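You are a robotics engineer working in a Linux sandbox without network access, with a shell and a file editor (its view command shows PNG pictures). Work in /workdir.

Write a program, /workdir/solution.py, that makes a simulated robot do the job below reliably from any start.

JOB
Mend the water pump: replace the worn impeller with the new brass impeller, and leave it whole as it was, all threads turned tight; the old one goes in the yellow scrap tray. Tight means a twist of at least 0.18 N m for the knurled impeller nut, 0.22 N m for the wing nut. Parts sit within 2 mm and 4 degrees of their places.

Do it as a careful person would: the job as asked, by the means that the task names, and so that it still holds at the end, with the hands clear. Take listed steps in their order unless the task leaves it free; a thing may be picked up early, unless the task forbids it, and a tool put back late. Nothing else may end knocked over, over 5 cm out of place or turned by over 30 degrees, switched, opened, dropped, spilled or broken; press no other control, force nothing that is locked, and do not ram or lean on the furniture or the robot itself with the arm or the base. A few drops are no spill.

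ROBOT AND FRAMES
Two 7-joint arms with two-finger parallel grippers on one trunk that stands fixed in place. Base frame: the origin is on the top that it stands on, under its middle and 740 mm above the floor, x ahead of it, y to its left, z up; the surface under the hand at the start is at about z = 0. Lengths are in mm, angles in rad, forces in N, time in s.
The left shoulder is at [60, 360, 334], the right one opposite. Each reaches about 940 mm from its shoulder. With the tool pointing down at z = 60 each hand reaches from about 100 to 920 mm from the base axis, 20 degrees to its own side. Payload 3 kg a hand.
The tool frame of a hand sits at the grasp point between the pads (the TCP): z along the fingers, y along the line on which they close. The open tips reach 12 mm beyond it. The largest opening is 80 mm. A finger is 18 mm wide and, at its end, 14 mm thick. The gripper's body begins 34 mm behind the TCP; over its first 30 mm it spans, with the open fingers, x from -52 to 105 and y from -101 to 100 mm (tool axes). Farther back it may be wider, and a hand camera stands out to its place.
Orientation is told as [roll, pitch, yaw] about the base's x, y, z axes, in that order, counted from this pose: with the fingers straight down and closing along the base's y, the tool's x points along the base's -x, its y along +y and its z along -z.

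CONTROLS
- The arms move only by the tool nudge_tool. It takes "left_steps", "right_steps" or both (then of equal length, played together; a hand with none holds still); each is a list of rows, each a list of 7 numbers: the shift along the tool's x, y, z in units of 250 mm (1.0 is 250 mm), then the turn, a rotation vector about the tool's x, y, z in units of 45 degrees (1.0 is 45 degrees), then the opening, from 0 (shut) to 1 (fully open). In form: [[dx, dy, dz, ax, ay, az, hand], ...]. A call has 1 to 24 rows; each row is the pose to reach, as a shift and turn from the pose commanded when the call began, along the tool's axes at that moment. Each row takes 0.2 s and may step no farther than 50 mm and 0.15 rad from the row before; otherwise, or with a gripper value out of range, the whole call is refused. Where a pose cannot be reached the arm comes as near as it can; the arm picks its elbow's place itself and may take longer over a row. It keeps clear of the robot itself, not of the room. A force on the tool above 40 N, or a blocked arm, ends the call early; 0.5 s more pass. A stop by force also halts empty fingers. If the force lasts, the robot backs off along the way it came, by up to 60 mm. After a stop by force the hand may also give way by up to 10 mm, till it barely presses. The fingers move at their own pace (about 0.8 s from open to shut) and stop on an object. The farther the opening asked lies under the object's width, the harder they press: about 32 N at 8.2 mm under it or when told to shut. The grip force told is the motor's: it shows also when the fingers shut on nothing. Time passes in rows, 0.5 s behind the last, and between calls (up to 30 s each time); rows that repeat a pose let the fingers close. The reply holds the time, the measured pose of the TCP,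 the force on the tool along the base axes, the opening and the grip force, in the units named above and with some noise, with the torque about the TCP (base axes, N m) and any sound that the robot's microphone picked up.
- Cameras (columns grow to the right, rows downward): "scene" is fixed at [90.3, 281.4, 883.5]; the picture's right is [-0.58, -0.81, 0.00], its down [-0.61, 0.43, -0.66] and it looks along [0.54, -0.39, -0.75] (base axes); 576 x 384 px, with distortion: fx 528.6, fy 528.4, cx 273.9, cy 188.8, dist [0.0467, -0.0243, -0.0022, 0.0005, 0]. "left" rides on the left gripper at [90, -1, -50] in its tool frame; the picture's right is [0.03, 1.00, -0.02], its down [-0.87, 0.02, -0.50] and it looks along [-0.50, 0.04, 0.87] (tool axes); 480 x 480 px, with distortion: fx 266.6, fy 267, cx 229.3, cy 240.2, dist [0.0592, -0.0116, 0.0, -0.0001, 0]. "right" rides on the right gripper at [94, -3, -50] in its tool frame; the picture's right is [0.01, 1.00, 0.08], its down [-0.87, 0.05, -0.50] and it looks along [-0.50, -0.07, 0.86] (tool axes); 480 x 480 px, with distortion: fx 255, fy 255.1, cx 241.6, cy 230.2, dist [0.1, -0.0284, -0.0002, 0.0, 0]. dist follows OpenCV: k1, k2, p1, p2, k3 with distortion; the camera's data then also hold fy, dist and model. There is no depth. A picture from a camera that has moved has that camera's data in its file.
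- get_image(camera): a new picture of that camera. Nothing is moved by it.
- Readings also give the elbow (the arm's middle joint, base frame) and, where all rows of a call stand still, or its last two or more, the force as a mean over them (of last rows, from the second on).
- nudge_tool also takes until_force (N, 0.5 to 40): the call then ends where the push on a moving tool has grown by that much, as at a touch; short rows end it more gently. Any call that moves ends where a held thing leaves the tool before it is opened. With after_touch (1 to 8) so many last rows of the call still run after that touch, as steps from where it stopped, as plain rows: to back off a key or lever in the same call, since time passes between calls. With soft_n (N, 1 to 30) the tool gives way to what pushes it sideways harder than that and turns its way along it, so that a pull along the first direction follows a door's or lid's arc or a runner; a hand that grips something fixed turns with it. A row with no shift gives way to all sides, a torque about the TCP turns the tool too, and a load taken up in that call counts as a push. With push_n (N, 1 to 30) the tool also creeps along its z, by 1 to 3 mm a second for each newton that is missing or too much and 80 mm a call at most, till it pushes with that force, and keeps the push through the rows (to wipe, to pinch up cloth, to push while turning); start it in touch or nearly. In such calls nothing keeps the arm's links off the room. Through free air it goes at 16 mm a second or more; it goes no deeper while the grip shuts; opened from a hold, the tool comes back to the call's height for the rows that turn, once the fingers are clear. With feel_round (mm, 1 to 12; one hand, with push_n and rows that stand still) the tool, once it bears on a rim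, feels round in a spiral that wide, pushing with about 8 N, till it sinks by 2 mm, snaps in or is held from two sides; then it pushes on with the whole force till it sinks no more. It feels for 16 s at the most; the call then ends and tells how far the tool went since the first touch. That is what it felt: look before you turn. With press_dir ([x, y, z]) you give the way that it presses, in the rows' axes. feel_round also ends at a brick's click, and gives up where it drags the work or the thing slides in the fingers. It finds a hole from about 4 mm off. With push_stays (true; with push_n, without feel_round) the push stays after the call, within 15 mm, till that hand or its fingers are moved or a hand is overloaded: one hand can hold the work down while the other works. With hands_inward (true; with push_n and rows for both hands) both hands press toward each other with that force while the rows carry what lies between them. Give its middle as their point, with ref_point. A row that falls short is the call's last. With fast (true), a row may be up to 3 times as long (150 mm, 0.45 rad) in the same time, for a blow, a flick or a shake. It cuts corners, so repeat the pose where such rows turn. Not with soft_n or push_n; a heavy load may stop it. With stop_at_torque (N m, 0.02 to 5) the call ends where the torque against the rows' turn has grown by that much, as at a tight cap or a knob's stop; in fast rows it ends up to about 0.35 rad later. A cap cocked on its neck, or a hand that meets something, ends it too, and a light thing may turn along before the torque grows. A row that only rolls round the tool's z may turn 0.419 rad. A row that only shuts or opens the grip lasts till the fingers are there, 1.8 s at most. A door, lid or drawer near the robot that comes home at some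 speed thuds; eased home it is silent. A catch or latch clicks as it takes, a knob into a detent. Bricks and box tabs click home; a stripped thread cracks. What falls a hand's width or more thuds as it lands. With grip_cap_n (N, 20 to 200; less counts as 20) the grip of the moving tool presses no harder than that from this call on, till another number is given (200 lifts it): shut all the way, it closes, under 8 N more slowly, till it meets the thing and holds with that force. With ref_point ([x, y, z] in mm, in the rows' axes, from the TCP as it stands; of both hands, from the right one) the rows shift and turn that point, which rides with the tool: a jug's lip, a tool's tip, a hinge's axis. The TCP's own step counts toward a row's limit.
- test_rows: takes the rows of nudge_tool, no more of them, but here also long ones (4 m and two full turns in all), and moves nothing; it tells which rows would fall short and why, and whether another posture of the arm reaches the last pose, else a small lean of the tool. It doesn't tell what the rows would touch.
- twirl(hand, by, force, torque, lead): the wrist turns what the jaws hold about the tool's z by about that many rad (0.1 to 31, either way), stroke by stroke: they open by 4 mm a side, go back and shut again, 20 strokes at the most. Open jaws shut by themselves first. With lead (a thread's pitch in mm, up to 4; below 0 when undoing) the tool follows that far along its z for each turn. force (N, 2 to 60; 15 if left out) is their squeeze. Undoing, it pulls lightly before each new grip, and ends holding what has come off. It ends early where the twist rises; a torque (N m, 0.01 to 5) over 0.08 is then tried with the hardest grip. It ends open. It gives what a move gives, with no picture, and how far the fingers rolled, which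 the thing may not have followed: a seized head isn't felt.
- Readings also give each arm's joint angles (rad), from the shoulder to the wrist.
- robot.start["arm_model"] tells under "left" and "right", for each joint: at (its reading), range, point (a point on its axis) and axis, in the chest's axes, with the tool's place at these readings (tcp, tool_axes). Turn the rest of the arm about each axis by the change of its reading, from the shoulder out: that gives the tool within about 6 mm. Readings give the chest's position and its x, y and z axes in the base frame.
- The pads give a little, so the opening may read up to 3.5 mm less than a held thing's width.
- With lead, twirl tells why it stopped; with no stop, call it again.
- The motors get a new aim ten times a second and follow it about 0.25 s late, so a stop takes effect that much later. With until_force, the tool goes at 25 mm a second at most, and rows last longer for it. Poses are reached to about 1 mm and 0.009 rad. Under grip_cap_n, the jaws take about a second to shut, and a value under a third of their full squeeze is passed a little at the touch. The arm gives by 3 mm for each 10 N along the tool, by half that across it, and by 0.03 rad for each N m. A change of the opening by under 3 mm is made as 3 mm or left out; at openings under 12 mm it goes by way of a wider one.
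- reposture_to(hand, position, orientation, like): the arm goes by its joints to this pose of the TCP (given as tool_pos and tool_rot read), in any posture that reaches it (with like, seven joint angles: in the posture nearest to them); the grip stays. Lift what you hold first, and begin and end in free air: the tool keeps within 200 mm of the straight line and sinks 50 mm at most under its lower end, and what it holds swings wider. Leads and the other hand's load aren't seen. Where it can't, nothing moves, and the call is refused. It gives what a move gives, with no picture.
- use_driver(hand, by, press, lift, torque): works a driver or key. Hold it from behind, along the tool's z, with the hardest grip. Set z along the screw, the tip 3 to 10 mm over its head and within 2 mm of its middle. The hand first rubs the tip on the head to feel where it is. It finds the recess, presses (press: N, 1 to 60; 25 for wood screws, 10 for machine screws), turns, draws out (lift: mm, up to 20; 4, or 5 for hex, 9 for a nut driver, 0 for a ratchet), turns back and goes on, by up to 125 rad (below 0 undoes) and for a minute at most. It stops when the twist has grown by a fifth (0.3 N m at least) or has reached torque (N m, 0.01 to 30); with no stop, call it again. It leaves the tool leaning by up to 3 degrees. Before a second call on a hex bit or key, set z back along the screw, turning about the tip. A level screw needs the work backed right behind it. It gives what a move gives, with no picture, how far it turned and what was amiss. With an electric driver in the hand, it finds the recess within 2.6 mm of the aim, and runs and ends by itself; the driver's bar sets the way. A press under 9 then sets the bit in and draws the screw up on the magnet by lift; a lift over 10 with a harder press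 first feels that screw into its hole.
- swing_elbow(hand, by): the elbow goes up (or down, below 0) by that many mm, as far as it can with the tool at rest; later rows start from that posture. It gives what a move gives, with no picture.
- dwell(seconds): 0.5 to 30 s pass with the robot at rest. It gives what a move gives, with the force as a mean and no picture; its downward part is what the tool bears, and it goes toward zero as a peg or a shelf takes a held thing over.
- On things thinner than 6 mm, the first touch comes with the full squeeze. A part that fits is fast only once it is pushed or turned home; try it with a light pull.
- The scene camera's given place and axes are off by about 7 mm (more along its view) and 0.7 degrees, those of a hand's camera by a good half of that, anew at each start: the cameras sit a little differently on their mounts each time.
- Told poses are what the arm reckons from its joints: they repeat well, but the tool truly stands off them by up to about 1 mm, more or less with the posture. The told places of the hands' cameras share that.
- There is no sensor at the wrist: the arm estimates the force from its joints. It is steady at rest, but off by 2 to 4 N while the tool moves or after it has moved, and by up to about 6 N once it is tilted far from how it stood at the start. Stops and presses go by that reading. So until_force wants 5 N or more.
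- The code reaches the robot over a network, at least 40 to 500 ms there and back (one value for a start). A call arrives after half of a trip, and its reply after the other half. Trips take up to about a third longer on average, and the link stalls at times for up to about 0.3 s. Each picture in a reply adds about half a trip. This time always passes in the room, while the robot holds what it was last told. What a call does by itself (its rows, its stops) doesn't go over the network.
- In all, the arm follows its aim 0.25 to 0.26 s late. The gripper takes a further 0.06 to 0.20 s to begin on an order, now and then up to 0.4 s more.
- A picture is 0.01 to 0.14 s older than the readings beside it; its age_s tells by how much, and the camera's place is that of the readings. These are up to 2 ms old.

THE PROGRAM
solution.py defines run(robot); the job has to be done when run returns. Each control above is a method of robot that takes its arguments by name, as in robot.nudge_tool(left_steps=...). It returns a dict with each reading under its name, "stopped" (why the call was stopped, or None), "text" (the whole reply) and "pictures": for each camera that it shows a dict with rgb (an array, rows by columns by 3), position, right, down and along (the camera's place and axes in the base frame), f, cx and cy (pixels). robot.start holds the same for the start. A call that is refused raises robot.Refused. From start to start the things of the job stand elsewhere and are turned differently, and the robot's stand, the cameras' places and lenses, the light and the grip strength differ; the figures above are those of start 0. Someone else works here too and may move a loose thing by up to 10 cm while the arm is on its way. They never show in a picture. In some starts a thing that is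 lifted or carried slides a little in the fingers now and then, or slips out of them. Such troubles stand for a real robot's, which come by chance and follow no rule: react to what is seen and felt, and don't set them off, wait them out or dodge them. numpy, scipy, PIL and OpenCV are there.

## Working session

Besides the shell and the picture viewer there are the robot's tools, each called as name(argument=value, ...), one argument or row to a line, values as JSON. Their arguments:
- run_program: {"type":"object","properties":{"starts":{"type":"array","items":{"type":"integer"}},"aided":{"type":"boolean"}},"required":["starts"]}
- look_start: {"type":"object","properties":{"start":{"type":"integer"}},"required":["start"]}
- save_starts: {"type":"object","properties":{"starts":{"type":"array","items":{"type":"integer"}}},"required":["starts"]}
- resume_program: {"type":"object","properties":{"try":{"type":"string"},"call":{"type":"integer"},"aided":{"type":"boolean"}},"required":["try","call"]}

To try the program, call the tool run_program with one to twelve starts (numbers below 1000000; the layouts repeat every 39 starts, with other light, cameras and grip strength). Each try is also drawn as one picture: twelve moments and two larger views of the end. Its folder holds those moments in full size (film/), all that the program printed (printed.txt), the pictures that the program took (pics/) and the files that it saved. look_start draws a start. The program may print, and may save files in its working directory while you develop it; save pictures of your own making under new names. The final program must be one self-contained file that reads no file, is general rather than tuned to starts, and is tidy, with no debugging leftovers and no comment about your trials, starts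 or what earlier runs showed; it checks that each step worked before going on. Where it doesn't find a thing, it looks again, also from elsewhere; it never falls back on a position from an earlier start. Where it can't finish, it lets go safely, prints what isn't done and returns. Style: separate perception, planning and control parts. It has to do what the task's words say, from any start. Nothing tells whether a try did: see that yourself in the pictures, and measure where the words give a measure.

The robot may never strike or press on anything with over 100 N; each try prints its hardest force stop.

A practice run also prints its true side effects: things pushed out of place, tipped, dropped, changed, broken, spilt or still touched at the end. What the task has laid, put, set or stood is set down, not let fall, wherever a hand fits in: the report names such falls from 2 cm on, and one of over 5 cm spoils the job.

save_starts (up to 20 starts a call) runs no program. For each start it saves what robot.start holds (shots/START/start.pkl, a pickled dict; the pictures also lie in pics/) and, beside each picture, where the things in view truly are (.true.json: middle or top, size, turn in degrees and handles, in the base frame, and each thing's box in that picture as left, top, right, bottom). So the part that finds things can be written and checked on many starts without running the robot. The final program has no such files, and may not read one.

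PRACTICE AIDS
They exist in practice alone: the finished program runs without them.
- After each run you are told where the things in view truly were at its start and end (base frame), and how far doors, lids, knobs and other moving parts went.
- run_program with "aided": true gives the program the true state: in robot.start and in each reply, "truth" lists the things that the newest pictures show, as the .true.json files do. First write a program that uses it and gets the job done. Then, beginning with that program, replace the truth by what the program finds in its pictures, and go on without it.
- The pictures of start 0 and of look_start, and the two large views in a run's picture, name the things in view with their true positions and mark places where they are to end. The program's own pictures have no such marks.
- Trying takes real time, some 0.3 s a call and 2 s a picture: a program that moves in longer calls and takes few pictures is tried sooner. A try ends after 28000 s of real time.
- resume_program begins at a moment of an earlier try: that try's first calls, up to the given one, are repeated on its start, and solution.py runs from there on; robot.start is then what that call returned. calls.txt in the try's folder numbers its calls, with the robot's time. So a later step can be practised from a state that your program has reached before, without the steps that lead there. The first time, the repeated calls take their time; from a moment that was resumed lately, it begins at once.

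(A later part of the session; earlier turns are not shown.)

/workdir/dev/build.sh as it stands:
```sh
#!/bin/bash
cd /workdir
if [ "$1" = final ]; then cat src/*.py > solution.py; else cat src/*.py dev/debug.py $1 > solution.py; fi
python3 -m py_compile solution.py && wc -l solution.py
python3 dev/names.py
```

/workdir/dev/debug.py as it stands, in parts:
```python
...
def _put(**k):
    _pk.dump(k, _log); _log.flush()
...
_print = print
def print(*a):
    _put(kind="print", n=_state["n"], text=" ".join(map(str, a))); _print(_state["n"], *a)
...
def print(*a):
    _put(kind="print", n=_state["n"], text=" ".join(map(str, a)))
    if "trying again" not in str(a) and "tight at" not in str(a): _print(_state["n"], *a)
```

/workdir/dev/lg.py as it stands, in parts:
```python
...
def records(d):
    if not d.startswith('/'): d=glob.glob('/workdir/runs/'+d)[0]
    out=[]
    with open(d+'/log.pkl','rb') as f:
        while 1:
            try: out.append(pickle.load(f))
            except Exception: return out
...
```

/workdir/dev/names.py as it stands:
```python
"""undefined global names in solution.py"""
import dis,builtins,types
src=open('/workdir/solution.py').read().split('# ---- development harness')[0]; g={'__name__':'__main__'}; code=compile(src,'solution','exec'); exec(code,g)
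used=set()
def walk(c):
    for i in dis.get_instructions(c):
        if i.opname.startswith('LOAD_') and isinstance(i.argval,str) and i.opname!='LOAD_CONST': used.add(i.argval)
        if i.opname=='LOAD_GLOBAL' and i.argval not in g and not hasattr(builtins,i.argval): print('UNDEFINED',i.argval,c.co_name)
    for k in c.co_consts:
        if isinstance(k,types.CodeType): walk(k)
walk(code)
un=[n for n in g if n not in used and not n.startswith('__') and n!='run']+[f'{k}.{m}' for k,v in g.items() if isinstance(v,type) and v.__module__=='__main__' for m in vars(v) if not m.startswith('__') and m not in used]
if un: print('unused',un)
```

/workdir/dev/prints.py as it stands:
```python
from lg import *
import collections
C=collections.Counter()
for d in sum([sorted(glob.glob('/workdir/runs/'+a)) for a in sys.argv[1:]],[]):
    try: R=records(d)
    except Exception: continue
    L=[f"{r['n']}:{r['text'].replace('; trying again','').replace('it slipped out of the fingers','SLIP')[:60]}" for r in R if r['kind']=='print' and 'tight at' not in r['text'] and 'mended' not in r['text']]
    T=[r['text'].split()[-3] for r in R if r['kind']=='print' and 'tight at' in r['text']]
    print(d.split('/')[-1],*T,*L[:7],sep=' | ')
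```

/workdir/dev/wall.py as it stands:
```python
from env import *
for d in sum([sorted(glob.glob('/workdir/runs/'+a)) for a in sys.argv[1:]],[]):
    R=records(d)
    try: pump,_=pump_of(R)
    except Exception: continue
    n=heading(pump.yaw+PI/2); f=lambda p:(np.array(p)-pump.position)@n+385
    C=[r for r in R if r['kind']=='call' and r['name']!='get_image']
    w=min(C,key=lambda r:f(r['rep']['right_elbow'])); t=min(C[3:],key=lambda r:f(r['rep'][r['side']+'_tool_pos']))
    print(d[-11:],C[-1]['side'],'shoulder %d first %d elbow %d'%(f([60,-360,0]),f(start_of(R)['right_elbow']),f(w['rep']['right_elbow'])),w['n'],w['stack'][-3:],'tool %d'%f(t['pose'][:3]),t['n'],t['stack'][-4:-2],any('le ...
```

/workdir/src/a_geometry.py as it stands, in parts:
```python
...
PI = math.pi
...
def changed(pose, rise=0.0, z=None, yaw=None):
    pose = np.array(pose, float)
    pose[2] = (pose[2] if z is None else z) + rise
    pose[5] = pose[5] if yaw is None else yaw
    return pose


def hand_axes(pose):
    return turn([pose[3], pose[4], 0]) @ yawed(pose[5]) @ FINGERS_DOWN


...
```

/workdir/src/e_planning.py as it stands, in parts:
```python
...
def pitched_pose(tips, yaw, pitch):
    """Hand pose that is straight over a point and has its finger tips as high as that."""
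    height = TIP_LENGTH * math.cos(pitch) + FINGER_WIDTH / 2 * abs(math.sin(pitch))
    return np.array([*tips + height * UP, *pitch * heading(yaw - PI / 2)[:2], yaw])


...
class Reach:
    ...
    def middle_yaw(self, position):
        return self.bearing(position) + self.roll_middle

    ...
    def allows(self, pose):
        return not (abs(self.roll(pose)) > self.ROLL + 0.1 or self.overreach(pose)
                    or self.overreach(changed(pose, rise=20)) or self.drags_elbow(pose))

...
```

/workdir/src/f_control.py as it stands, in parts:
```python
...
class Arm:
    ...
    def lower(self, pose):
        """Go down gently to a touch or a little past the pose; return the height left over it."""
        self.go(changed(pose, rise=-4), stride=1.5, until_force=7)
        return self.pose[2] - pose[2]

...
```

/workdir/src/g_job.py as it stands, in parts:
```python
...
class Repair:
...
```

run_program(
  starts=[32,23,26,27,28,31,34,35,36,37,0,2],
  aided=true,
)

```text
start 32: the program ran to its end; ended at 858 s after 461 calls; force stops 0; side effects: none; picture: runs/040_start32/film.png
truly, at the start (base frame, mm): new brass impeller middle [13.0, -146.0, 5.0], turned -71.0 degrees; pump inlet cover middle [183.0, 42.0, 153.0], turned -97.0 degrees; wing nut middle [192.0, 109.0, 150.0], turned -78.0 degrees; wing nut middle [175.0, -25.0, 151.0], turned 14.0 degrees; pan top [242.0, -232.0, -4.0], turned -83.0 degrees; leaflet middle [448.0, 88.0, 132.0], turned -96.0 degrees; yellow scrap tray middle [242.0, -232.0, 7.0], turned -83.0 degrees
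truly, at the end (base frame, mm): new brass impeller middle [13.0, -146.0, 5.0], turned -71.0 degrees; pump inlet cover middle [265.0, 222.0, 15.0], turned -98.0 degrees; knurled impeller nut middle [352.0, -339.0, 1.0], turned 82.0 degrees; wing nut middle [253.0, -98.0, 2.0], turned -45.0 degrees; wing nut middle [403.0, -379.0, 2.0], turned -164.0 degrees; worn impeller middle [258.0, -226.0, 9.0], turned -154.0 degrees; pan top [242.0, -232.0, -4.0], turned -83.0 degrees; yellow scrap tray middle [242.0, -232.0, 7.0], turned -83.0 degrees
457 Giving up, as the arm was stopped on its way. Not done: fit the brass impeller, fit the knurled nut, fit the cover, fit the first wing nut, fit the second wing nut, check on the worn impeller.

start 23: the program ran to its end; ended at 1694 s after 843 calls; force stops 0; side effects: none; picture: runs/040_start23/film.png
truly, at the start (base frame, mm): new brass impeller middle [577.0, 289.0, 3.0], turned 83.0 degrees; pump inlet cover middle [768.0, 231.0, 152.0], turned -150.0 degrees; knurled impeller nut middle [768.0, 231.0, 151.0], turned -150.0 degrees; wing nut middle [827.0, 265.0, 149.0], turned -95.0 degrees; wing nut middle [709.0, 197.0, 149.0], turned -161.0 degrees; pan top [616.0, 116.0, -6.0], turned -65.0 degrees
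truly, at the end (base frame, mm): pump inlet cover middle [768.0, 231.0, 152.0], turned -150.0 degrees; knurled impeller nut middle [768.0, 231.0, 151.0], turned 80.0 degrees; wing nut middle [827.0, 265.0, 148.0], turned 86.0 degrees; wing nut middle [709.0, 197.0, 148.0], turned -105.0 degrees; worn impeller middle [616.0, 116.0, 7.0], turned -108.0 degrees; pan top [616.0, 116.0, -6.0], turned -65.0 degrees; yellow scrap tray middle [616.0, 116.0, 5.0], turned -65.0 degrees; leaflet middle [777.0, -50.0, 133.0], turned -147.0 degrees
842 The pump is mended.

start 26: the program ran to its end; ended at 2052 s after 927 calls; force stops 0; side effects: none; picture: runs/040_start26/film.png
truly, at the start (base frame, mm): new brass impeller middle [489.0, 51.0, 10.0], turned -109.0 degrees; pump inlet cover middle [732.0, -46.0, 176.0], turned -173.0 degrees; knurled impeller nut middle [732.0, -46.0, 177.0], turned 171.0 degrees; wing nut middle [808.0, -37.0, 174.0], turned 47.0 degrees; wing nut middle [657.0, -55.0, 171.0], turned -173.0 degrees; pan top [426.0, -121.0, -1.0], turned -154.0 degrees; leaflet middle [734.0, -324.0, 136.0], turned -173.0 degrees
truly, at the end (base frame, mm): new brass impeller middle [732.0, -45.0, 150.0], turned -114.0 degrees; pump inlet cover middle [733.0, -46.0, 176.0], turned -173.0 degrees; knurled impeller nut middle [732.0, -46.0, 175.0], turned 91.0 degrees; wing nut middle [808.0, -37.0, 171.0], turned 39.0 degrees; wing nut middle [657.0, -55.0, 171.0], turned -47.0 degrees; worn impeller middle [428.0, -122.0, 14.0], turned -168.0 degrees; pan top [426.0, -121.0, -1.0], turned -154.0 degrees; yellow scrap tray middle [426.0, -121.0, 11.0], turned -154.0 degrees; leaflet middle [734.0, -324.0, 136.0],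 turned -173.0 degrees
925 The pump is mended.

start 27: the program ran to its end; ended at 1873 s after 851 calls; force stops 0; side effects: none; picture: runs/040_start27/film.png
truly, at the start (base frame, mm): new brass impeller middle [565.0, 377.0, 4.0], turned 121.0 degrees; pump inlet cover middle [754.0, 374.0, 150.0], turned -144.0 degrees; knurled impeller nut middle [754.0, 374.0, 150.0], turned -144.0 degrees; wing nut middle [808.0, 414.0, 148.0], turned 175.0 degrees; wing nut middle [700.0, 334.0, 147.0], turned 9.0 degrees; pan top [506.0, 223.0, -6.0], turned -128.0 degrees
truly, at the end (base frame, mm): pump inlet cover middle [754.0, 374.0, 150.0], turned -143.0 degrees; knurled impeller nut middle [754.0, 374.0, 150.0], turned 105.0 degrees; wing nut middle [808.0, 414.0, 146.0], turned -48.0 degrees; wing nut middle [700.0, 334.0, 146.0], turned -45.0 degrees; worn impeller middle [507.0, 223.0, 8.0], turned -168.0 degrees; pan top [506.0, 223.0, -6.0], turned -128.0 degrees; yellow scrap tray middle [506.0, 223.0, 5.0], turned -128.0 degrees; leaflet middle [870.0, 112.0, 132.0], turned -145.0 degrees
850 The pump is mended.

start 28: the program ran to its end; ended at 1387 s after 767 calls; force stops 0; side effects: none; picture: runs/040_start28/film.png
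truly, at the start (base frame, mm): new brass impeller middle [464.0, 222.0, 5.0], turned 110.0 degrees; pump inlet cover middle [746.0, 279.0, 157.0], turned -148.0 degrees; knurled impeller nut middle [746.0, 279.0, 157.0], turned -148.0 degrees; wing nut middle [806.0, 316.0, 154.0], turned 15.0 degrees; wing nut middle [687.0, 242.0, 154.0], turned 127.0 degrees; pan top [602.0, 150.0, -5.0], turned -177.0 degrees
truly, at the end (base frame, mm): pump inlet cover middle [747.0, 278.0, 157.0], turned -148.0 degrees; knurled impeller nut middle [746.0, 279.0, 157.0], turned -52.0 degrees; wing nut middle [806.0, 316.0, 153.0], turned 119.0 degrees; wing nut middle [687.0, 242.0, 153.0], turned 128.0 degrees; worn impeller middle [602.0, 146.0, 9.0], turned -64.0 degrees; pan top [602.0, 150.0, -5.0], turned -177.0 degrees; yellow scrap tray middle [602.0, 150.0, 6.0], turned -177.0 degrees; leaflet middle [920.0, 67.0, 129.0], turned -150.0 degrees
766 The pump is mended.

start 31: the program ran to its end; ended at 1706 s after 790 calls; force stops 0; side effects: none; picture: runs/040_start31/film.png
truly, at the start (base frame, mm): new brass impeller middle [509.0, 81.0, 11.0], turned 108.0 degrees; pump inlet cover middle [712.0, -7.0, 170.0], turned -168.0 degrees; knurled impeller nut middle [712.0, -7.0, 170.0], turned -37.0 degrees; wing nut middle [784.0, 8.0, 166.0], turned -168.0 degrees; wing nut middle [640.0, -22.0, 169.0], turned -106.0 degrees; pan top [449.0, -174.0, 0.0], turned 164.0 degrees; yellow scrap tray middle [449.0, -174.0, 11.0], turned 164.0 degrees; leaflet middle [822.0, -190.0, 120.0], turned -161.0 degrees
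truly, at the end (base frame, mm): pump inlet cover middle [712.0, -7.0, 170.0], turned -169.0 degrees; knurled impeller nut middle [712.0, -7.0, 170.0], turned 164.0 degrees; wing nut middle [784.0, 8.0, 166.0], turned 51.0 degrees; wing nut middle [640.0, -22.0, 166.0], turned 41.0 degrees; worn impeller middle [450.0, -175.0, 15.0], turned -154.0 degrees; pan top [449.0, -174.0, 0.0], turned 164.0 degrees; yellow scrap tray middle [449.0, -174.0, 11.0], turned 164.0 degrees; leaflet middle [822.0, -190.0, 120.0], turned -161.0 degrees
789 The pump is mended.

start 34: the program ran to its end; ended at 1870 s after 851 calls; force stops 0; side effects: none; picture: runs/040_start34/film.png
truly, at the start (base frame, mm): new brass impeller middle [521.0, 56.0, 9.0], turned -33.0 degrees; pump inlet cover middle [725.0, -21.0, 176.0], turned -171.0 degrees; knurled impeller nut middle [725.0, -21.0, 178.0], turned 79.0 degrees; wing nut middle [801.0, -10.0, 172.0], turned -171.0 degrees; wing nut middle [649.0, -33.0, 172.0], turned -171.0 degrees; pan top [432.0, -129.0, -2.0], turned -154.0 degrees; leaflet middle [815.0, -252.0, 136.0], turned -173.0 degrees
truly, at the end (base frame, mm): new brass impeller middle [725.0, -21.0, 150.0], turned -51.0 degrees; pump inlet cover middle [725.0, -22.0, 176.0], turned -171.0 degrees; knurled impeller nut middle [725.0, -21.0, 176.0], turned 2.0 degrees; wing nut middle [801.0, -10.0, 172.0], turned 165.0 degrees; wing nut middle [649.0, -33.0, 172.0], turned -140.0 degrees; worn impeller middle [431.0, -130.0, 13.0], turned -168.0 degrees; pan top [432.0, -129.0, -2.0], turned -154.0 degrees; yellow scrap tray middle [432.0, -129.0, 8.0], turned -154.0 degrees
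850 The pump is mended.

start 35: the program ran to its end; ended at 1599 s after 747 calls; force stops 0; side effects: none; picture: runs/040_start35/film.png
truly, at the start (base frame, mm): new brass impeller middle [341.0, -84.0, 13.0], turned -5.0 degrees; pump inlet cover middle [643.0, -222.0, 167.0], turned -177.0 degrees; knurled impeller nut middle [643.0, -222.0, 168.0], turned -59.0 degrees; wing nut middle [714.0, -219.0, 164.0], turned -75.0 degrees; wing nut middle [572.0, -225.0, 166.0], turned -86.0 degrees; pan top [432.0, -234.0, 3.0], turned -167.0 degrees; leaflet middle [615.0, -504.0, 142.0], turned -176.0 degrees; yellow scrap tray middle [432.0, -234.0, 14.0], turned -167.0 degrees
truly, at the end (base frame, mm): pump inlet cover middle [644.0, -222.0, 167.0], turned -177.0 degrees; knurled impeller nut middle [643.0, -222.0, 167.0], turned -146.0 degrees; wing nut middle [714.0, -219.0, 163.0], turned -173.0 degrees; wing nut middle [572.0, -225.0, 163.0], turned -170.0 degrees; worn impeller middle [431.0, -235.0, 17.0], turned -167.0 degrees; pan top [432.0, -234.0, 3.0], turned -167.0 degrees; yellow scrap tray middle [432.0, -234.0, 14.0], turned -167.0 degrees; leaflet middle [615.0, -504.0, 142.0], turned -176.0 degrees
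746 The pump is mended.

start 36: the program ran to its end; ended at 1482 s after 734 calls; force stops 0; side effects: none; picture: runs/040_start36/film.png
truly, at the start (base frame, mm): new brass impeller middle [403.0, -75.0, 8.0], turned -6.0 degrees; pump inlet cover middle [662.0, -223.0, 168.0], turned 177.0 degrees; knurled impeller nut middle [662.0, -223.0, 170.0], turned -5.0 degrees; wing nut middle [735.0, -226.0, 166.0], turned 27.0 degrees; wing nut middle [588.0, -219.0, 164.0], turned 177.0 degrees; pan top [352.0, -297.0, -2.0], turned 146.0 degrees; yellow scrap tray middle [352.0, -297.0, 10.0], turned 146.0 degrees; leaflet middle [670.0, -486.0, 130.0], turned 178.0 degrees
truly, at the end (base frame, mm): new brass impeller middle [662.0, -223.0, 143.0], turned -1.0 degrees; pump inlet cover middle [662.0, -222.0, 168.0], turned 177.0 degrees; knurled impeller nut middle [662.0, -223.0, 168.0], turned -72.0 degrees; wing nut middle [735.0, -226.0, 164.0], turned -137.0 degrees; wing nut middle [588.0, -219.0, 164.0], turned 44.0 degrees; worn impeller middle [363.0, -293.0, 12.0], turned 133.0 degrees; pan top [352.0, -297.0, -2.0], turned 146.0 degrees; yellow scrap tray middle [352.0, -297.0, 10.0], turned 146.0 degrees; leaflet middle [670.0, -486.0, 130.0], turned 178.0 degrees
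733 The pump is mended.

start 37: the program ran to its end; ended at 1183 s after 641 calls; force stops 0; side effects: none; picture: runs/040_start37/film.png
truly, at the start (base frame, mm): new brass impeller middle [441.0, -98.0, 12.0], turned 10.0 degrees; pump inlet cover middle [621.0, -195.0, 170.0], turned -178.0 degrees; knurled impeller nut middle [621.0, -195.0, 172.0], turned 32.0 degrees; wing nut middle [694.0, -192.0, 168.0], turned -92.0 degrees; wing nut middle [549.0, -198.0, 168.0], turned 1.0 degrees; pan top [377.0, -335.0, 2.0], turned -157.0 degrees; yellow scrap tray middle [377.0, -335.0, 13.0], turned -157.0 degrees
truly, at the end (base frame, mm): new brass impeller middle [621.0, -195.0, 145.0], turned 3.0 degrees; pump inlet cover middle [622.0, -195.0, 170.0], turned -178.0 degrees; knurled impeller nut middle [621.0, -195.0, 170.0], turned -87.0 degrees; wing nut middle [694.0, -192.0, 166.0], turned -7.0 degrees; wing nut middle [549.0, -198.0, 166.0], turned 163.0 degrees; worn impeller middle [377.0, -336.0, 16.0], turned 177.0 degrees; pan top [377.0, -335.0, 2.0], turned -157.0 degrees; yellow scrap tray middle [377.0, -335.0, 13.0], turned -157.0 degrees; leaflet middle [708.0, -432.0, 123.0], turned 179.0 degrees
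640 The pump is mended.

start 0: the program ran to its end; ended at 1841 s after 914 calls; force stops 0; side effects: none; picture: runs/040_start0/film.png
truly, at the start (base frame, mm): new brass impeller middle [545.0, 60.0, 13.0], turned 98.0 degrees; pump inlet cover middle [705.0, -5.0, 158.0], turned -170.0 degrees; knurled impeller nut middle [705.0, -5.0, 158.0], turned -170.0 degrees; wing nut middle [770.0, 6.0, 154.0], turned -170.0 degrees; wing nut middle [639.0, -17.0, 154.0], turned -170.0 degrees; pan top [431.0, -86.0, 4.0], turned -154.0 degrees; leaflet middle [700.0, -284.0, 142.0], turned -169.0 degrees; yellow scrap tray middle [431.0, -86.0, 15.0], turned -154.0 degrees
truly, at the end (base frame, mm): new brass impeller middle [705.0, -5.0, 135.0], turned 68.0 degrees; pump inlet cover middle [705.0, -5.0, 158.0], turned -170.0 degrees; knurled impeller nut middle [705.0, -5.0, 158.0], turned -31.0 degrees; wing nut middle [770.0, 6.0, 154.0], turned 119.0 degrees; wing nut middle [639.0, -17.0, 154.0], turned 108.0 degrees; worn impeller middle [430.0, -88.0, 17.0], turned -179.0 degrees; pan top [431.0, -86.0, 4.0], turned -154.0 degrees; yellow scrap tray middle [431.0, -86.0, 15.0], turned -154.0 degrees; leaflet middle [700.0, -284.0, 142.0], turned -169.0 degrees
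913 The pump is mended.

start 2: the program ran to its end; ended at 1385 s after 741 calls; force stops 0; side effects: none; picture: runs/040_start2/film.png
truly, at the start (base frame, mm): new brass impeller middle [663.0, 116.0, 3.0], turned 20.0 degrees; pump inlet cover middle [722.0, -37.0, 147.0], turned -172.0 degrees; knurled impeller nut middle [722.0, -37.0, 148.0], turned -99.0 degrees; wing nut middle [787.0, -28.0, 145.0], turned -142.0 degrees; wing nut middle [656.0, -46.0, 145.0], turned 37.0 degrees; pan top [437.0, -224.0, -6.0], turned -147.0 degrees; leaflet middle [856.0, -308.0, 116.0], turned -175.0 degrees
truly, at the end (base frame, mm): new brass impeller middle [722.0, -37.0, 125.0], turned 8.0 degrees; pump inlet cover middle [722.0, -37.0, 147.0], turned -172.0 degrees; knurled impeller nut middle [722.0, -37.0, 147.0], turned 89.0 degrees; wing nut middle [787.0, -28.0, 144.0], turned 96.0 degrees; wing nut middle [656.0, -46.0, 144.0], turned -92.0 degrees; worn impeller middle [438.0, -226.0, 7.0], turned -168.0 degrees; pan top [437.0, -224.0, -6.0], turned -147.0 degrees; yellow scrap tray middle [437.0, -224.0, 6.0], turned -147.0 degrees
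740 The pump is mended.
```

```bash
cd /workdir/dev; python3 prints.py '040*' | cut -c1-300; python3 wall.py '040*' | cut -c1-200; for s in 23 27 28 31 35; do python3 lg.py 040_start$s see | grep "on_seat brass" | tail -1; done;  python3 lg.py 040_start32 350 385 | grep -v PIC | cut -c1-300
```

```text
040_start0 | 0.29 | 0.74 | 1.08
040_start2 | 0.31 | 0.96 | 0.73
040_start23 | 0.57 | 0.98 | 1.00
040_start26 | 0.52 | 0.75 | 0.95 | 233:SLIP | 452:SLIP
040_start27 | 0.66 | 0.77 | 0.82 | 89:SLIP | 636:SLIP
040_start28 | 0.68 | 0.64 | 0.88
040_start31 | 0.42 | 0.72 | 0.71 | 370:SLIP
040_start32 | 143:the arm was stopped on its way | 346:the arm was stopped on its way | 352:the arm was stopped on its way | 358:the arm was stopped on its way | 364:the arm was stopped on its way | 370:the arm was stopped on its way | 376:the arm was stopped on its way
040_start34 | 0.63 | 0.86 | 0.80
040_start35 | 0.38 | 1.02 | 0.90
040_start36 | 0.34 | 0.80 | 0.80
040_start37 | 0.34 | 0.92 | 0.73
/040_start0 right shoulder 145 first 154 elbow 131 2 ['travel', 'cross', 'swing_to'] tool 308 534 ['put_on', 'carry'] False
/040_start2 right shoulder 158 first 156 elbow 147 741 ['pursue', 'withdraw'] tool 236 419 ['find', 'see_on_bench'] False
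040_start23 left shoulder 228 first 245 elbow 194 1 ['choose_arm', 'fold_away', 'swing_to'] tool 334 483 ['put_in_tray', 'look'] False
040_start26 right shoulder 151 first 157 elbow 146 574 ['travel', 'cross', 'swing_to'] tool 333 469 ['look', 'travel'] False
040_start27 left shoulder 203 first 214 elbow 182 1 ['choose_arm', 'fold_away', 'swing_to'] tool 282 208 ['find', 'see_on_pump'] False
040_start28 left shoulder 210 first 220 elbow 186 1 ['choose_arm', 'fold_away', 'swing_to'] tool 223 595 ['put_on', 'carry'] False
040_start31 left shoulder 171 first 173 elbow 182 2 ['travel', 'cross', 'swing_to'] tool 258 403 ['put_in_tray', 'look'] False
040_start32 right shoulder 456 first 617 elbow 274 95 ['park', 'set_down', 'lower'] tool 113 96 ['park', 'set_down'] False
040_start34 right shoulder 149 first 150 elbow 127 407 ['reach_to', 'travel', 'cross'] tool 174 417 ['park', 'find'] False
040_start35 right shoulder 274 first 276 elbow 231 264 ['park', 'unscrew', 'spin'] tool 434 9 ['look', 'travel'] False
040_start36 right shoulder 218 first 219 elbow 179 376 ['reach_to', 'travel', 'cross'] tool 300 389 ['find', 'see_on_bench'] False
040_start37 right shoulder 239 first 232 elbow 201 470 ['travel', 'cross', 'swing_to'] tool 248 325 ['look', 'travel'] False
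528 SEE see_on_pump on_seat brass impeller 0.67 [768.  230.3 114.8] rise 0.1 err [-0.  -0.7  0.1] dyaw -0.8 tilt 0/0
471 SEE see_on_pump on_seat brass impeller 0.67 [754.4 374.  112.6] rise -0.3 err [ 0.4 -0.  -1.3] dyaw -0.6 tilt 0/0
458 SEE see_on_pump on_seat brass impeller 0.62 [746.4 279.2 120.7] rise 1.7 err [0.4 0.2 1.4] dyaw 3.3 tilt 0/0
449 SEE see_on_pump on_seat brass impeller 0.66 [712.1  -7.4 130.7] rise 1.5 err [ 1.1 -0.4 -0. ] dyaw 3.3 tilt 0/0
398 SEE see_on_pump on_seat brass impeller 0.69 [ 642.7 -222.3  128.3] rise 0.5 err [-0.3 -0.3 -0.9] dyaw -1.2 tilt 0/0
350 t634 find/see_on_bench/grip [  12.4 -146.    78.8] 0.000 0.405 1.922 F[0. 1. 0.] Mz-0.06 w80.0 g0  
351 SEE see_on_bench standing brass impeller 0.72 [  12.6 -145.8  -10.1] rise -125.0 err [-0.4  0.2 -1.8] dyaw 0.5 tilt 0/0
352 t636 fit/take/reach_to [  12.9 -145.9   68.9] 0.000 0.405 1.913 F[2. 0. 0.] Mz-0.03 w38.8 g0  right hand out of reach, approached as far as the arm can: row 2 (row 2: the arm would meet the robot's body; short by 10.0 mm and 0.0 rad)
352 PRINT the arm was stopped on its way; trying again
353 t636 pursue/recover/grip [  12.9 -146.    68.9] 0.000 0.405 1.913 F[2. 0. 0.] Mz-0.05 w50.8 g0  
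354 t639 pursue/recover [  13.2 -146.7  214.8] 0.003 0.447 1.911 F[ 2.  0. -0.] Mz-0.05 w50.8 g0  
355 t645 find/see_on_bench/reach_to [  13.2 -146.    78.7] -0.005 0.394 1.902 F[1. 2. 1.] Mz-0.02 w38.8 g0  
356 t647 find/see_on_bench/grip [  13.2 -146.    78.7] -0.005 0.393 1.902 F[2. 2. 1.] Mz0.0 w80.0 g0  
357 SEE see_on_bench standing brass impeller 0.70 [  12.9 -145.7  -10.2] rise -125.0 err [-0.1  0.3 -1.8] dyaw -0.1 tilt 0/0
358 t649 fit/take/reach_to [  12.7 -145.9   54.9] -0.003 0.394 1.893 F[1. 1. 2.] Mz0.01 w38.8 g0  right hand out of reach, approached as far as the arm can: row 3 (row 3: the arm would meet the robot's body; short by 16.0 mm and 0.0 rad)
358 PRINT the arm was stopped on its way; trying again
359 t650 pursue/recover/grip [  12.7 -145.9   54.9] -0.003 0.393 1.894 F[1. 1. 2.] Mz0.01 w50.8 g0  
360 t652 pursue/recover [  13.2 -145.8  215.5] 0.004 0.450 1.895 F[ 2.  1. -0.] Mz-0.19 w50.8 g0  
361 t659 find/see_on_bench/reach_to [  12.8 -145.6   78.7] -0.003 0.400 1.906 F[1. 1. 0.] Mz0.01 w38.8 g0  
362 t660 find/see_on_bench/grip [  12.8 -145.6   78.7] -0.003 0.400 1.906 F[1. 2. 0.] Mz0.01 w80.0 g0  
363 SEE see_on_bench standing brass impeller 0.70 [  12.6 -145.8  -10.1] rise -125.0 err [-0.4  0.2 -1.8] dyaw 1.1 tilt 0/0
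364 t662 fit/take/reach_to [  12.9 -145.6   68.6] -0.004 0.399 1.923 F[2. 1. 0.] Mz-0.06 w39.2 g0  right hand out of reach, approached as far as the arm can: row 2 (row 2: the arm would meet the robot's body; short by 10.0 mm and 0.0 rad)
364 PRINT the arm was stopped on its way; trying again
365 t663 pursue/recover/grip [  13.  -145.6   68.5] -0.004 0.399 1.923 F[2. 1. 0.] Mz-0.07 w51.2 g0  
366 t665 pursue/recover [  13.9 -145.5  215.4] 0.007 0.454 1.925 F[ 1.  0. -1.] Mz-0.03 w51.2 g0  
367 t672 find/see_on_bench/reach_to [  13.1 -145.6   78.4] 0.007 0.408 1.928 F[1. 0. 2.] Mz-0.04 w38.0 g0  
368 t673 find/see_on_bench/grip [  13.3 -145.9   78.4] 0.009 0.399 1.929 F[1. 1. 2.] Mz-0.03 w79.6 g0  
369 SEE see_on_bench standing brass impeller 0.70 [  12.6 -145.5  -10.1] rise -124.9 err [-0.4  0.5 -1.7] dyaw 1.6 tilt 0/0
370 t674 fit/take/reach_to [  12.8 -145.    75.1] 0.009 0.400 1.937 F[2. 1. 2.] Mz-0.03 w38.0 g0  right hand out of reach, approached as far as the arm can: row 2 (row 2: the arm would meet the robot's body; short by 16.0 mm and 0.0 rad)
370 PRINT the arm was stopped on its way; trying again
371 t675 pursue/recover/grip [  12.8 -145.    75.1] 0.009 0.400 1.937 F[2. 1. 2.] Mz-0.04 w50.0 g0  
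372 t678 pursue/recover [  12.8 -145.4  214.8] 0.009 0.449 1.930 F[ 1.  1. -0.] Mz-0.06 w50.0 g0  
373 t684 find/see_on_bench/reach_to [  12.7 -145.9   78.2] -0.003 0.407 1.927 F[1. 1. 1.] Mz0.04 w38.0 g0  
374 t685 find/see_on_bench/grip [  12.8 -146.2   78.2] 0.000 0.398 1.929 F[2. 0. 1.] Mz0.01 w79.6 g0  
375 SEE see_on_bench standing brass impeller 0.70 [  12.3 -145.7  -10.1] rise -124.9 err [-0.7  0.3 -1.8] dyaw 1.3 tilt 0/0
376 t687 fit/take/reach_to [  12.8 -145.9   68. ] 0.000 0.398 1.922 F[ 1.  1. -0.] Mz0.03 w38.0 g0  right hand out of reach, approached as far as the arm can: row 2 (row 2: the arm would meet the robot's body; short by 10.0 mm and 0.0 rad)
376 PRINT the arm was stopped on its way; trying again
377 t688 pursue/recover/grip [  12.8 -146.    68. ] 0.000 0.398 1.922 F[ 1.  1. -0.] Mz0.03 w50.0 g0  
378 t689 pursue/recover [  12.8 -146.    83.2] -0.003 0.407 1.922 F[2. 0. 0.] Mz-0.1 w50.0 g0  right hand out of reach, approached as far as the arm can: row 2 (row 2: the arm would meet the robot's body; short by 15.0 mm and 0.0 rad)
379 t690 find/see_on_bench/reach_to [  12.6 -145.3   78.5] -0.002 0.400 1.922 F[1. 1. 0.] Mz-0.04 w38.0 g0  
380 t691 find/see_on_bench/grip [  12.6 -145.3   78.5] -0.002 0.400 1.922 F[1. 1. 0.] Mz-0.06 w80.0 g0  
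381 SEE see_on_bench standing brass impeller 0.70 [  12.6 -145.9  -10.1] rise -125.0 err [-0.4  0.1 -1.8] dyaw 1.0 tilt 0/0
382 t693 fit/take/reach_to [  12.7 -145.6   68.2] 0.000 0.400 1.922 F[1. 0. 1.] Mz0.06 w38.4 g0  right hand out of reach, approached as far as the arm can: row 2 (row 2: the arm would meet the robot's body; short by 10.0 mm and 0.0 rad)
382 PRINT the arm was stopped on its way; trying again
383 t694 pursue/recover/grip [  12.7 -145.7   68.2] 0.000 0.400 1.922 F[1. 0. 1.] Mz0.03 w50.4 g0  
384 t697 pursue/recover [  12.3 -146.1  216. ] 0.003 0.461 1.920 F[ 2. -0. -0.] Mz-0.06 w50.4 g0  
385 t703 find/see_on_bench/reach_to [  12.6 -146.    79.1] -0.002 0.401 1.911 F[ 1. -0.  1.] Mz-0.06 w38.4 g0  
```

```bash
cd /workdir/dev; python3 lg.py 040_start32 336 349 | grep -v PIC | cut -c1-300; python3 lg.py 040_start32 138 146 | grep -v PIC | cut -c1-300; python3 lg.py 040_start32 84 100 | grep -v PIC | cut -c1-200; cat > x_rows.py <<'E'

def _x(self):
    arm = self.arm = self.arms[1]
    p = np.array([13., -146, -10 + 14.5 * 1.02])
    mid = arm.reach.middle_yaw(p)
    _print('mid', mid, 'aim', arm.aim.round(2))
    for yaw in mid + np.arange(-4, 5) * 0.55:
        line = ''
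        for pitch in (-0.5, -0.35, -0.2, 0, 0.2, 0.35, 0.5):
            pose = pitched_pose(p, yaw, pitch)
            axes = hand_axes(arm.aim)
            path = [(arm.aim + changed(pose, z=150)) / 2, changed(pose, z=150), changed(pose, rise=60), pose]
            rows = [np.r_[(q[:3] - arm.aim[:3]) @ axes / 250, Rotation.from_matrix(axes.T @ hand_axes(q)).as_rotvec() / (PI / 4), 0.5].tolist() for q in path]
            t = self.robot.test_rows(right_steps=rows)['text']
            line += ' | %s%s' % ('A' if arm.reach.allows(pose) else '-', t[:0])
            _put(kind='print', n=0, text=f'{yaw:.2f} {pitch} {arm.reach.allows(pose)} {t}')
Repair.run = _x
E
./build.sh dev/x_rows.py; sed -n 340,346p ../runs/040_start32/calls.txt
```

```text
336 t610 find/see_on_bench/grip [ 257.5 -224.6   84.8] -0.007 0.318 1.039 F[ 1.  0. -1.] Mz-0.09 w80.0 g0  
337 SEE see_on_bench standing worn impeller 0.72 [ 258.7 -225.3   -6. ] rise -120.8 err [ 0.7  0.7 -1.7] dyaw 3.5 tilt 0/0
338 t612 see_on_bench/reach_to/travel [ 256.8 -226.   214.8] -0.010 0.314 1.036 F[ 0.  1. -1.] Mz-0.13 w38.4 g0  
339 t613 travel/cross/swing_to [ 123.9 -169.3  215. ] 0.155 0.313 1.717 F[3. 1. 1.] Mz-0.15 w38.4 g0  
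340 t615 travel/cross/swing_to [ 124.  -169.3  214.8] 0.056 0.349 1.400 F[2. 1. 0.] Mz0.0 w38.4 g0  
341 t615 reach_to/travel/cross [ 123.8 -169.3  214.9] 0.056 0.349 1.403 F[2. 1. 0.] Mz-0.04 w38.4 g0  
342 t617 travel/cross/swing_to [  13.1 -146.9  215.3] 0.010 0.460 1.939 F[2. 1. 0.] Mz-0.1 w38.4 g0  
343 t619 see_on_bench/reach_to/travel [  13.3 -146.7   79. ] 0.005 0.401 1.937 F[ 1.  1. -0.] Mz-0.07 w38.4 g0  
344 t620 find/see_on_bench/grip [  13.2 -146.9   78.2] -0.002 0.400 1.935 F[ 1.  1. -0.] Mz-0.03 w80.0 g0  
345 SEE see_on_bench standing brass impeller 0.71 [  12.4 -145.9  -10.1] rise -124.9 err [-0.6  0.1 -1.8] dyaw 1.0 tilt 0/0
346 t622 fit/take/reach_to [  12.4 -146.1   68.6] 0.000 0.400 1.922 F[1. 1. 1.] Mz0.07 w38.0 g0  right hand out of reach, approached as far as the arm can: row 2 (row 2: the arm would meet the robot's body; short by 10.0 mm and 0.0 rad)
346 PRINT the arm was stopped on its way; trying again
347 t623 pursue/recover/grip [  12.4 -146.1   68.5] 0.000 0.400 1.922 F[1. 1. 1.] Mz0.07 w50.0 g0  
348 t626 pursue/recover [  12.6 -146.1  215.2] 0.006 0.455 1.923 F[1. 2. 0.] Mz-0.04 w50.0 g0  
349 t632 find/see_on_bench/reach_to [  12.4 -145.9   78.8] 0.000 0.405 1.922 F[1. 1. 0.] Mz-0.05 w38.0 g0  
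138 t284 park/unscrew/spin [191.3 110.4 184.4] 0.000 0.002 -2.568 F[ 2.  0. -1.] Mz-0.12 w20.0 g0 nut [192.0, 110.0, 155.0] y1.0 t0 
139 t286 spin/engage/travel [191.6 110.5 215.4] 0.000 0.002 -2.568 F[ 0. -0. -1.] Mz-0.25 w20.0 g0 nut [192.0, 110.0, 155.0] y1.0 t0 
140 t291 travel/cross/swing_to [191.5 110.  215.1] -0.003 -0.002 0.314 F[ 2. -0. -1.] Mz-0.11 w20.0 g0 nut [192.0, 109.0, 155.0] y-22.0 t0 
141 t292 spin/engage/travel [191.6 110.4 190.2] -0.003 -0.002 0.316 F[1. 0. 1.] Mz0.02 w20.0 g0 nut [192.0, 109.0, 155.0] y-22.0 t0 
142 t293 spin/engage/settle [191.2 110.6 180. ] -0.003 -0.002 0.316 F[1. 1. 0.] Mz0.01 w20.0 g0 nut [192.0, 109.0, 155.0] y-22.0 t0 
143 t294 spin/engage/settle [191.2 110.4 177.4] 0.002 0.000 0.309 F[ 1.  1. -0.] Mz-0.03 w20.0 g0 nut [192.0, 109.0, 155.0] y-22.0 t0 stopped in row 1 (right hand): TOUCH
143 PRINT the arm was stopped on its way; trying again
144 t295 pursue/recover/grip [191.2 110.4 177.3] 0.002 0.000 0.309 F[ 2.  1. -1.] Mz-0.01 w32.0 g0  
145 t297 pursue/recover [191.5 110.1 215.1] 0.002 0.000 0.309 F[ 1. -0. -1.] Mz-0.09 w32.0 g0  
146 t298 travel/cross/swing_to [191.6 110.2 214.7] 0.000 0.002 0.782 F[ 2. -0. -2.] Mz-0.11 w32.0 g0  
84 t166 park/take/seize [174.7 -24.5 167.6] -0.006 0.004 1.341 F[ 2.  0. -2.] Mz-0.08 w15.2 g33 HELD [ 0.4 -0.4  4.6] tilt 0 
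85 t167 pursue/park/take [174.6 -24.9 179.7] -0.006 0.004 1.341 F[ 1. -0. -1.] Mz-0.19 w15.2 g33 HELD [-0.  -0.4  4.7] tilt 0 
86 t169 carry/reach_to/travel [174.5 -25.5 215.3] -0.006 0.005 1.341 F[ 1. -0. -2.] Mz-0.11 w15.2 g32 HELD [ 0.4 -0.6  4.3] tilt 0 
87 t170 travel/cross/swing_to [174.7 -25.3 215.1] 0.000 0.000 1.559 F[ 1. -1. -0.] Mz-0.01 w15.2 g33 HELD [ 0.7 -0.3  5.1] tilt 0 
88 t173 reach_to/travel/cross [ 402.6 -378.3  214.9] 0.000 0.005 0.271 F[ 0.  0. -2.] Mz-0.07 w15.2 g33 HELD [ 0.7 -0.5  4.9] tilt 0 
89 t175 carry/reach_to/travel [ 403.4 -377.    79.8] -0.004 0.002 0.265 F[2. 0. 0.] Mz-0.07 w15.2 g33 HELD [ 0.6 -0.8  4.8] tilt 0 
90 t178 carry/reach_to/travel [ 403.2 -377.8   23.7] -0.002 0.002 0.263 F[1. 0. 1.] Mz-0.02 w15.2 g33 HELD [ 0.5 -1.1  4.7] tilt 0 
91 SEE check_hold in_hand first wing nut 0.53 [ 403.  -377.8    9.5] rise -128.7 err [-0.   1.2  0.7] dyaw -0.1 tilt 0/0
92 t179 set_down/carry/settle [ 403.  -377.1   17. ] -0.002 0.002 0.265 F[1. 0. 0.] Mz-0.05 w15.2 g33 HELD [ 1.5 -1.6  5. ] tilt 0 
93 t180 set_down/carry/settle [ 402.9 -378.6   13. ] -0.002 0.002 0.263 F[2. 0. 1.] Mz-0.03 w15.2 g33 HELD [ 1.2 -1.1  5. ] tilt 0 
94 t181 set_down/carry/settle [ 403.4 -377.6    8.6] -0.006 0.010 0.274 F[ 2. -0.  1.] Mz0.01 w15.2 g33 HELD [ 0.7 -1.2  4.6] tilt 0 
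95 t182 park/set_down/lower [ 403.4 -377.4    6.5] -0.006 0.010 0.274 F[ 2. -0.  0.] Mz-0.03 w15.2 g32 HELD [ 0.8 -1.4  4.5] tilt 0 stopped in row 4 (right hand): TOUCH
96 t183 set_down/release/grip [ 403.5 -377.4    6.4] -0.006 0.010 0.274 F[ 2. -0.  0.] Mz-0.02 w27.2 g0 HELD [ 0.9 -1.4  4.4] tilt 0 
97 t184 park/set_down/release [ 402.4 -376.9   31.6] -0.006 0.010 0.274 F[ 2. -0. -2.] Mz-0.07 w27.2 g0  
98 t187 find/see_on_bench/reach_to [ 402.7 -377.    63.4] -0.006 0.010 0.274 F[ 1. -1. -1.] Mz-0.18 w30.4 g0  
99 t189 find/see_on_bench/grip [ 402.7 -377.1   63.3] -0.006 0.010 0.273 F[ 1. -1. -1.] Mz-0.19 w80.0 g0  
100 SEE see_on_bench standing first wing nut 0.59 [ 404.7 -377.2  -10.2] rise -148.3 err [ 1.7  1.8 -1.9] dyaw 1.5 tilt 0/0
1884 solution.py
340 614.6 s reposture_to
341 615.4 s nudge_tool
342 617.1 s reposture_to
343 619.1 s nudge_tool
344 620.3 s nudge_tool
345 620.4 s get_image
346 621.8 s nudge_tool
```

resume_program(
  try="040_start32",
  call=342,
  aided=true,
)

```text
start 32: the program ran to its end; ended at 624 s after 63 calls; force stops 0; side effects: none; picture: runs/041_start32/film.png
truly, at the start (base frame, mm): new brass impeller middle [13.0, -146.0, 5.0], turned -71.0 degrees; pump inlet cover middle [183.0, 42.0, 153.0], turned -97.0 degrees; wing nut middle [192.0, 109.0, 150.0], turned -78.0 degrees; wing nut middle [175.0, -25.0, 151.0], turned 14.0 degrees; pan top [242.0, -232.0, -4.0], turned -83.0 degrees; leaflet middle [448.0, 88.0, 132.0], turned -96.0 degrees; yellow scrap tray middle [242.0, -232.0, 7.0], turned -83.0 degrees
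truly, at the end (base frame, mm): new brass impeller middle [13.0, -146.0, 5.0], turned -71.0 degrees; pump inlet cover middle [265.0, 222.0, 15.0], turned -98.0 degrees; knurled impeller nut middle [352.0, -339.0, 1.0], turned 82.0 degrees; wing nut middle [253.0, -98.0, 2.0], turned -45.0 degrees; worn impeller middle [258.0, -226.0, 9.0], turned -154.0 degrees; pan top [242.0, -232.0, -4.0], turned -83.0 degrees; yellow scrap tray middle [242.0, -232.0, 7.0], turned -83.0 degrees
mid 2.5720419605409877 aim [ 1.320e+01 -1.467e+02  2.150e+02 -4.300e-01 -1.600e-01  1.940e+00]
```

```bash
cd /workdir/dev; python3 - <<'E'
from lg import *
import re
R=records('041_start32')
P=[r['text'] for r in R if r['kind']=='print']
print(P[0][:700]); print(P[31][:700])
for t in P:
    h=t.split(' ',3)
    print(h[:3], re.findall(r'row (\d): ([a-zA-Z\' 0-9]*)[^0-9]*([0-9.]+)',h[3])[-1:] , 'OTHER' if 'nother posture' in h[3] and 'no other' not in h[3].lower() else '')
E
```

```text
0.37 -0.5 False right hand would fall short: row 4 (row 4: the arm would meet the robot's body; short by 6.0 mm and 0.0 rad; no clear posture reaches the last pose from here; it does with the tool turned by [0.087, 0.227, -0.087] rad about the base axes)
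2.57 0 False right hand would fall short: row 2, 3, 4 (row 2: joint 2, 4 at its end (1 is at the shoulder); short by 21.0 mm and 0.244 rad; another posture of the arm reaches the last pose)
['0.37', '-0.5', 'False'] [('4', "the arm would meet the robot's body", '6.0')] 
['0.37', '-0.35', 'False'] [('2', 'joint 2', '4')] 
['0.37', '-0.2', 'False'] [('2', 'joint 2', '4')] OTHER
['0.37', '0', 'False'] [('2', 'joint 2', '4')] OTHER
['0.37', '0.2', 'False'] [('2', 'joint 2', '4')] OTHER
['0.37', '0.35', 'False'] [('2', 'joint 2', '4')] OTHER
['0.37', '0.5', 'False'] [('2', 'joint 1', '4')] OTHER
['0.92', '-0.5', 'False'] [] 
['0.92', '-0.35', 'False'] [] 
['0.92', '-0.2', 'False'] [('2', 'joint 2', '4')] OTHER
['0.92', '0', 'False'] [('2', 'joint 2', '4')] OTHER
['0.92', '0.2', 'False'] [('2', 'joint 2', '4')] OTHER
['0.92', '0.35', 'False'] [('1', "the arm would meet the robot's body", '5.0')] OTHER
['0.92', '0.5', 'False'] [('1', 'joint 2', '4')] 
['1.47', '-0.5', 'True'] [] 
['1.47', '-0.35', 'False'] [] 
['1.47', '-0.2', 'False'] [] 
['1.47', '0', 'False'] [('2', 'joint 2', '4')] OTHER
['1.47', '0.2', 'False'] [('2', 'joint 2', '4')] 
['1.47', '0.35', 'False'] [('1', "the arm would meet the robot's body", '6.0')] 
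['1.47', '0.5', 'False'] [('1', 'joint 2', '4')] 
['2.02', '-0.5', 'True'] [('1', "the arm would meet the robot's body", '14.0')] 
['2.02', '-0.35', 'False'] [] 
['2.02', '-0.2', 'False'] [] 
['2.02', '0', 'False'] [('2', "the arm would meet the robot's body", '28.0')] OTHER
['2.02', '0.2', 'False'] [('2', 'joint 2', '4')] 
['2.02', '0.35', 'False'] [('1', 'joint 2', '4')] 
['2.02', '0.5', 'False'] [('1', 'joint 2', '4')] 
['2.57', '-0.5', 'True'] [('1', "the arm would meet the robot's body", '21.0')] OTHER
['2.57', '-0.35', 'False'] [] 
['2.57', '-0.2', 'False'] [('2', 'joint 2', '4')] OTHER
['2.57', '0', 'False'] [('2', 'joint 2', '4')] OTHER
['2.57', '0.2', 'False'] [('2', 'joint 2', '4')] OTHER
['2.57', '0.35', 'False'] [('1', "the arm would meet the robot's body", '7.0')] OTHER
['2.57', '0.5', 'False'] [('1', 'joint 2', '4')] OTHER
['3.12', '-0.5', 'False'] [('4', "the arm would meet the robot's body", '5.0')] 
['3.12', '-0.35', 'False'] [('2', 'joint 2', '4')] 
['3.12', '-0.2', 'False'] [('2', 'joint 2', '4')] OTHER
['3.12', '0', 'False'] [('2', 'joint 2', '4')] OTHER
['3.12', '0.2', 'False'] [('2', 'joint 2', '4')] OTHER
['3.12', '0.35', 'False'] [('2', 'joint 2', '4')] OTHER
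['3.12', '0.5', 'False'] [('2', 'joint 2', '4')] OTHER
['3.67', '-0.5', 'False'] [('2', 'joint 2', '4')] OTHER
['3.67', '-0.35', 'False'] [('2', 'joint 2', '4')] OTHER
['3.67', '-0.2', 'False'] [('2', 'joint 2', '4')] OTHER
['3.67', '0', 'False'] [('2', 'joint 2', '4')] OTHER
['3.67', '0.2', 'False'] [('2', 'joint 2', '4')] OTHER
['3.67', '0.35', 'False'] [('3', 'joint 2', '4')] 
['3.67', '0.5', 'False'] [('4', "the arm would meet the robot's body", '30.0')] 
['4.22', '-0.5', 'False'] [('1', "the arm would meet the robot's body", '7.0')] OTHER
['4.22', '-0.35', 'False'] [('1', 'joint 2', '4')] OTHER
['4.22', '-0.2', 'False'] [('2', 'joint 2', '4')] OTHER
['4.22', '0', 'False'] [('2', 'joint 2', '4')] OTHER
['4.22', '0.2', 'False'] [('3', 'joint 2', '4')] OTHER
['4.22', '0.35', 'False'] [] 
['4.22', '0.5', 'True'] [] 
['4.77', '-0.5', 'False'] [('1', 'joint 2', '4')] 
['4.77', '-0.35', 'False'] [('1', 'joint 2', '4')] OTHER
['4.77', '-0.2', 'False'] [('2', 'joint 2', '4')] OTHER
['4.77', '0', 'False'] [('2', 'joint 2', '4')] OTHER
['4.77', '0.2', 'False'] [('2', 'joint 4', '7')] 
['4.77', '0.35', 'False'] [('4', "the arm would meet the robot's body", '59.0')] 
['4.77', '0.5', 'True'] [('1', "the arm would meet the robot's body", '6.0')] 
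```

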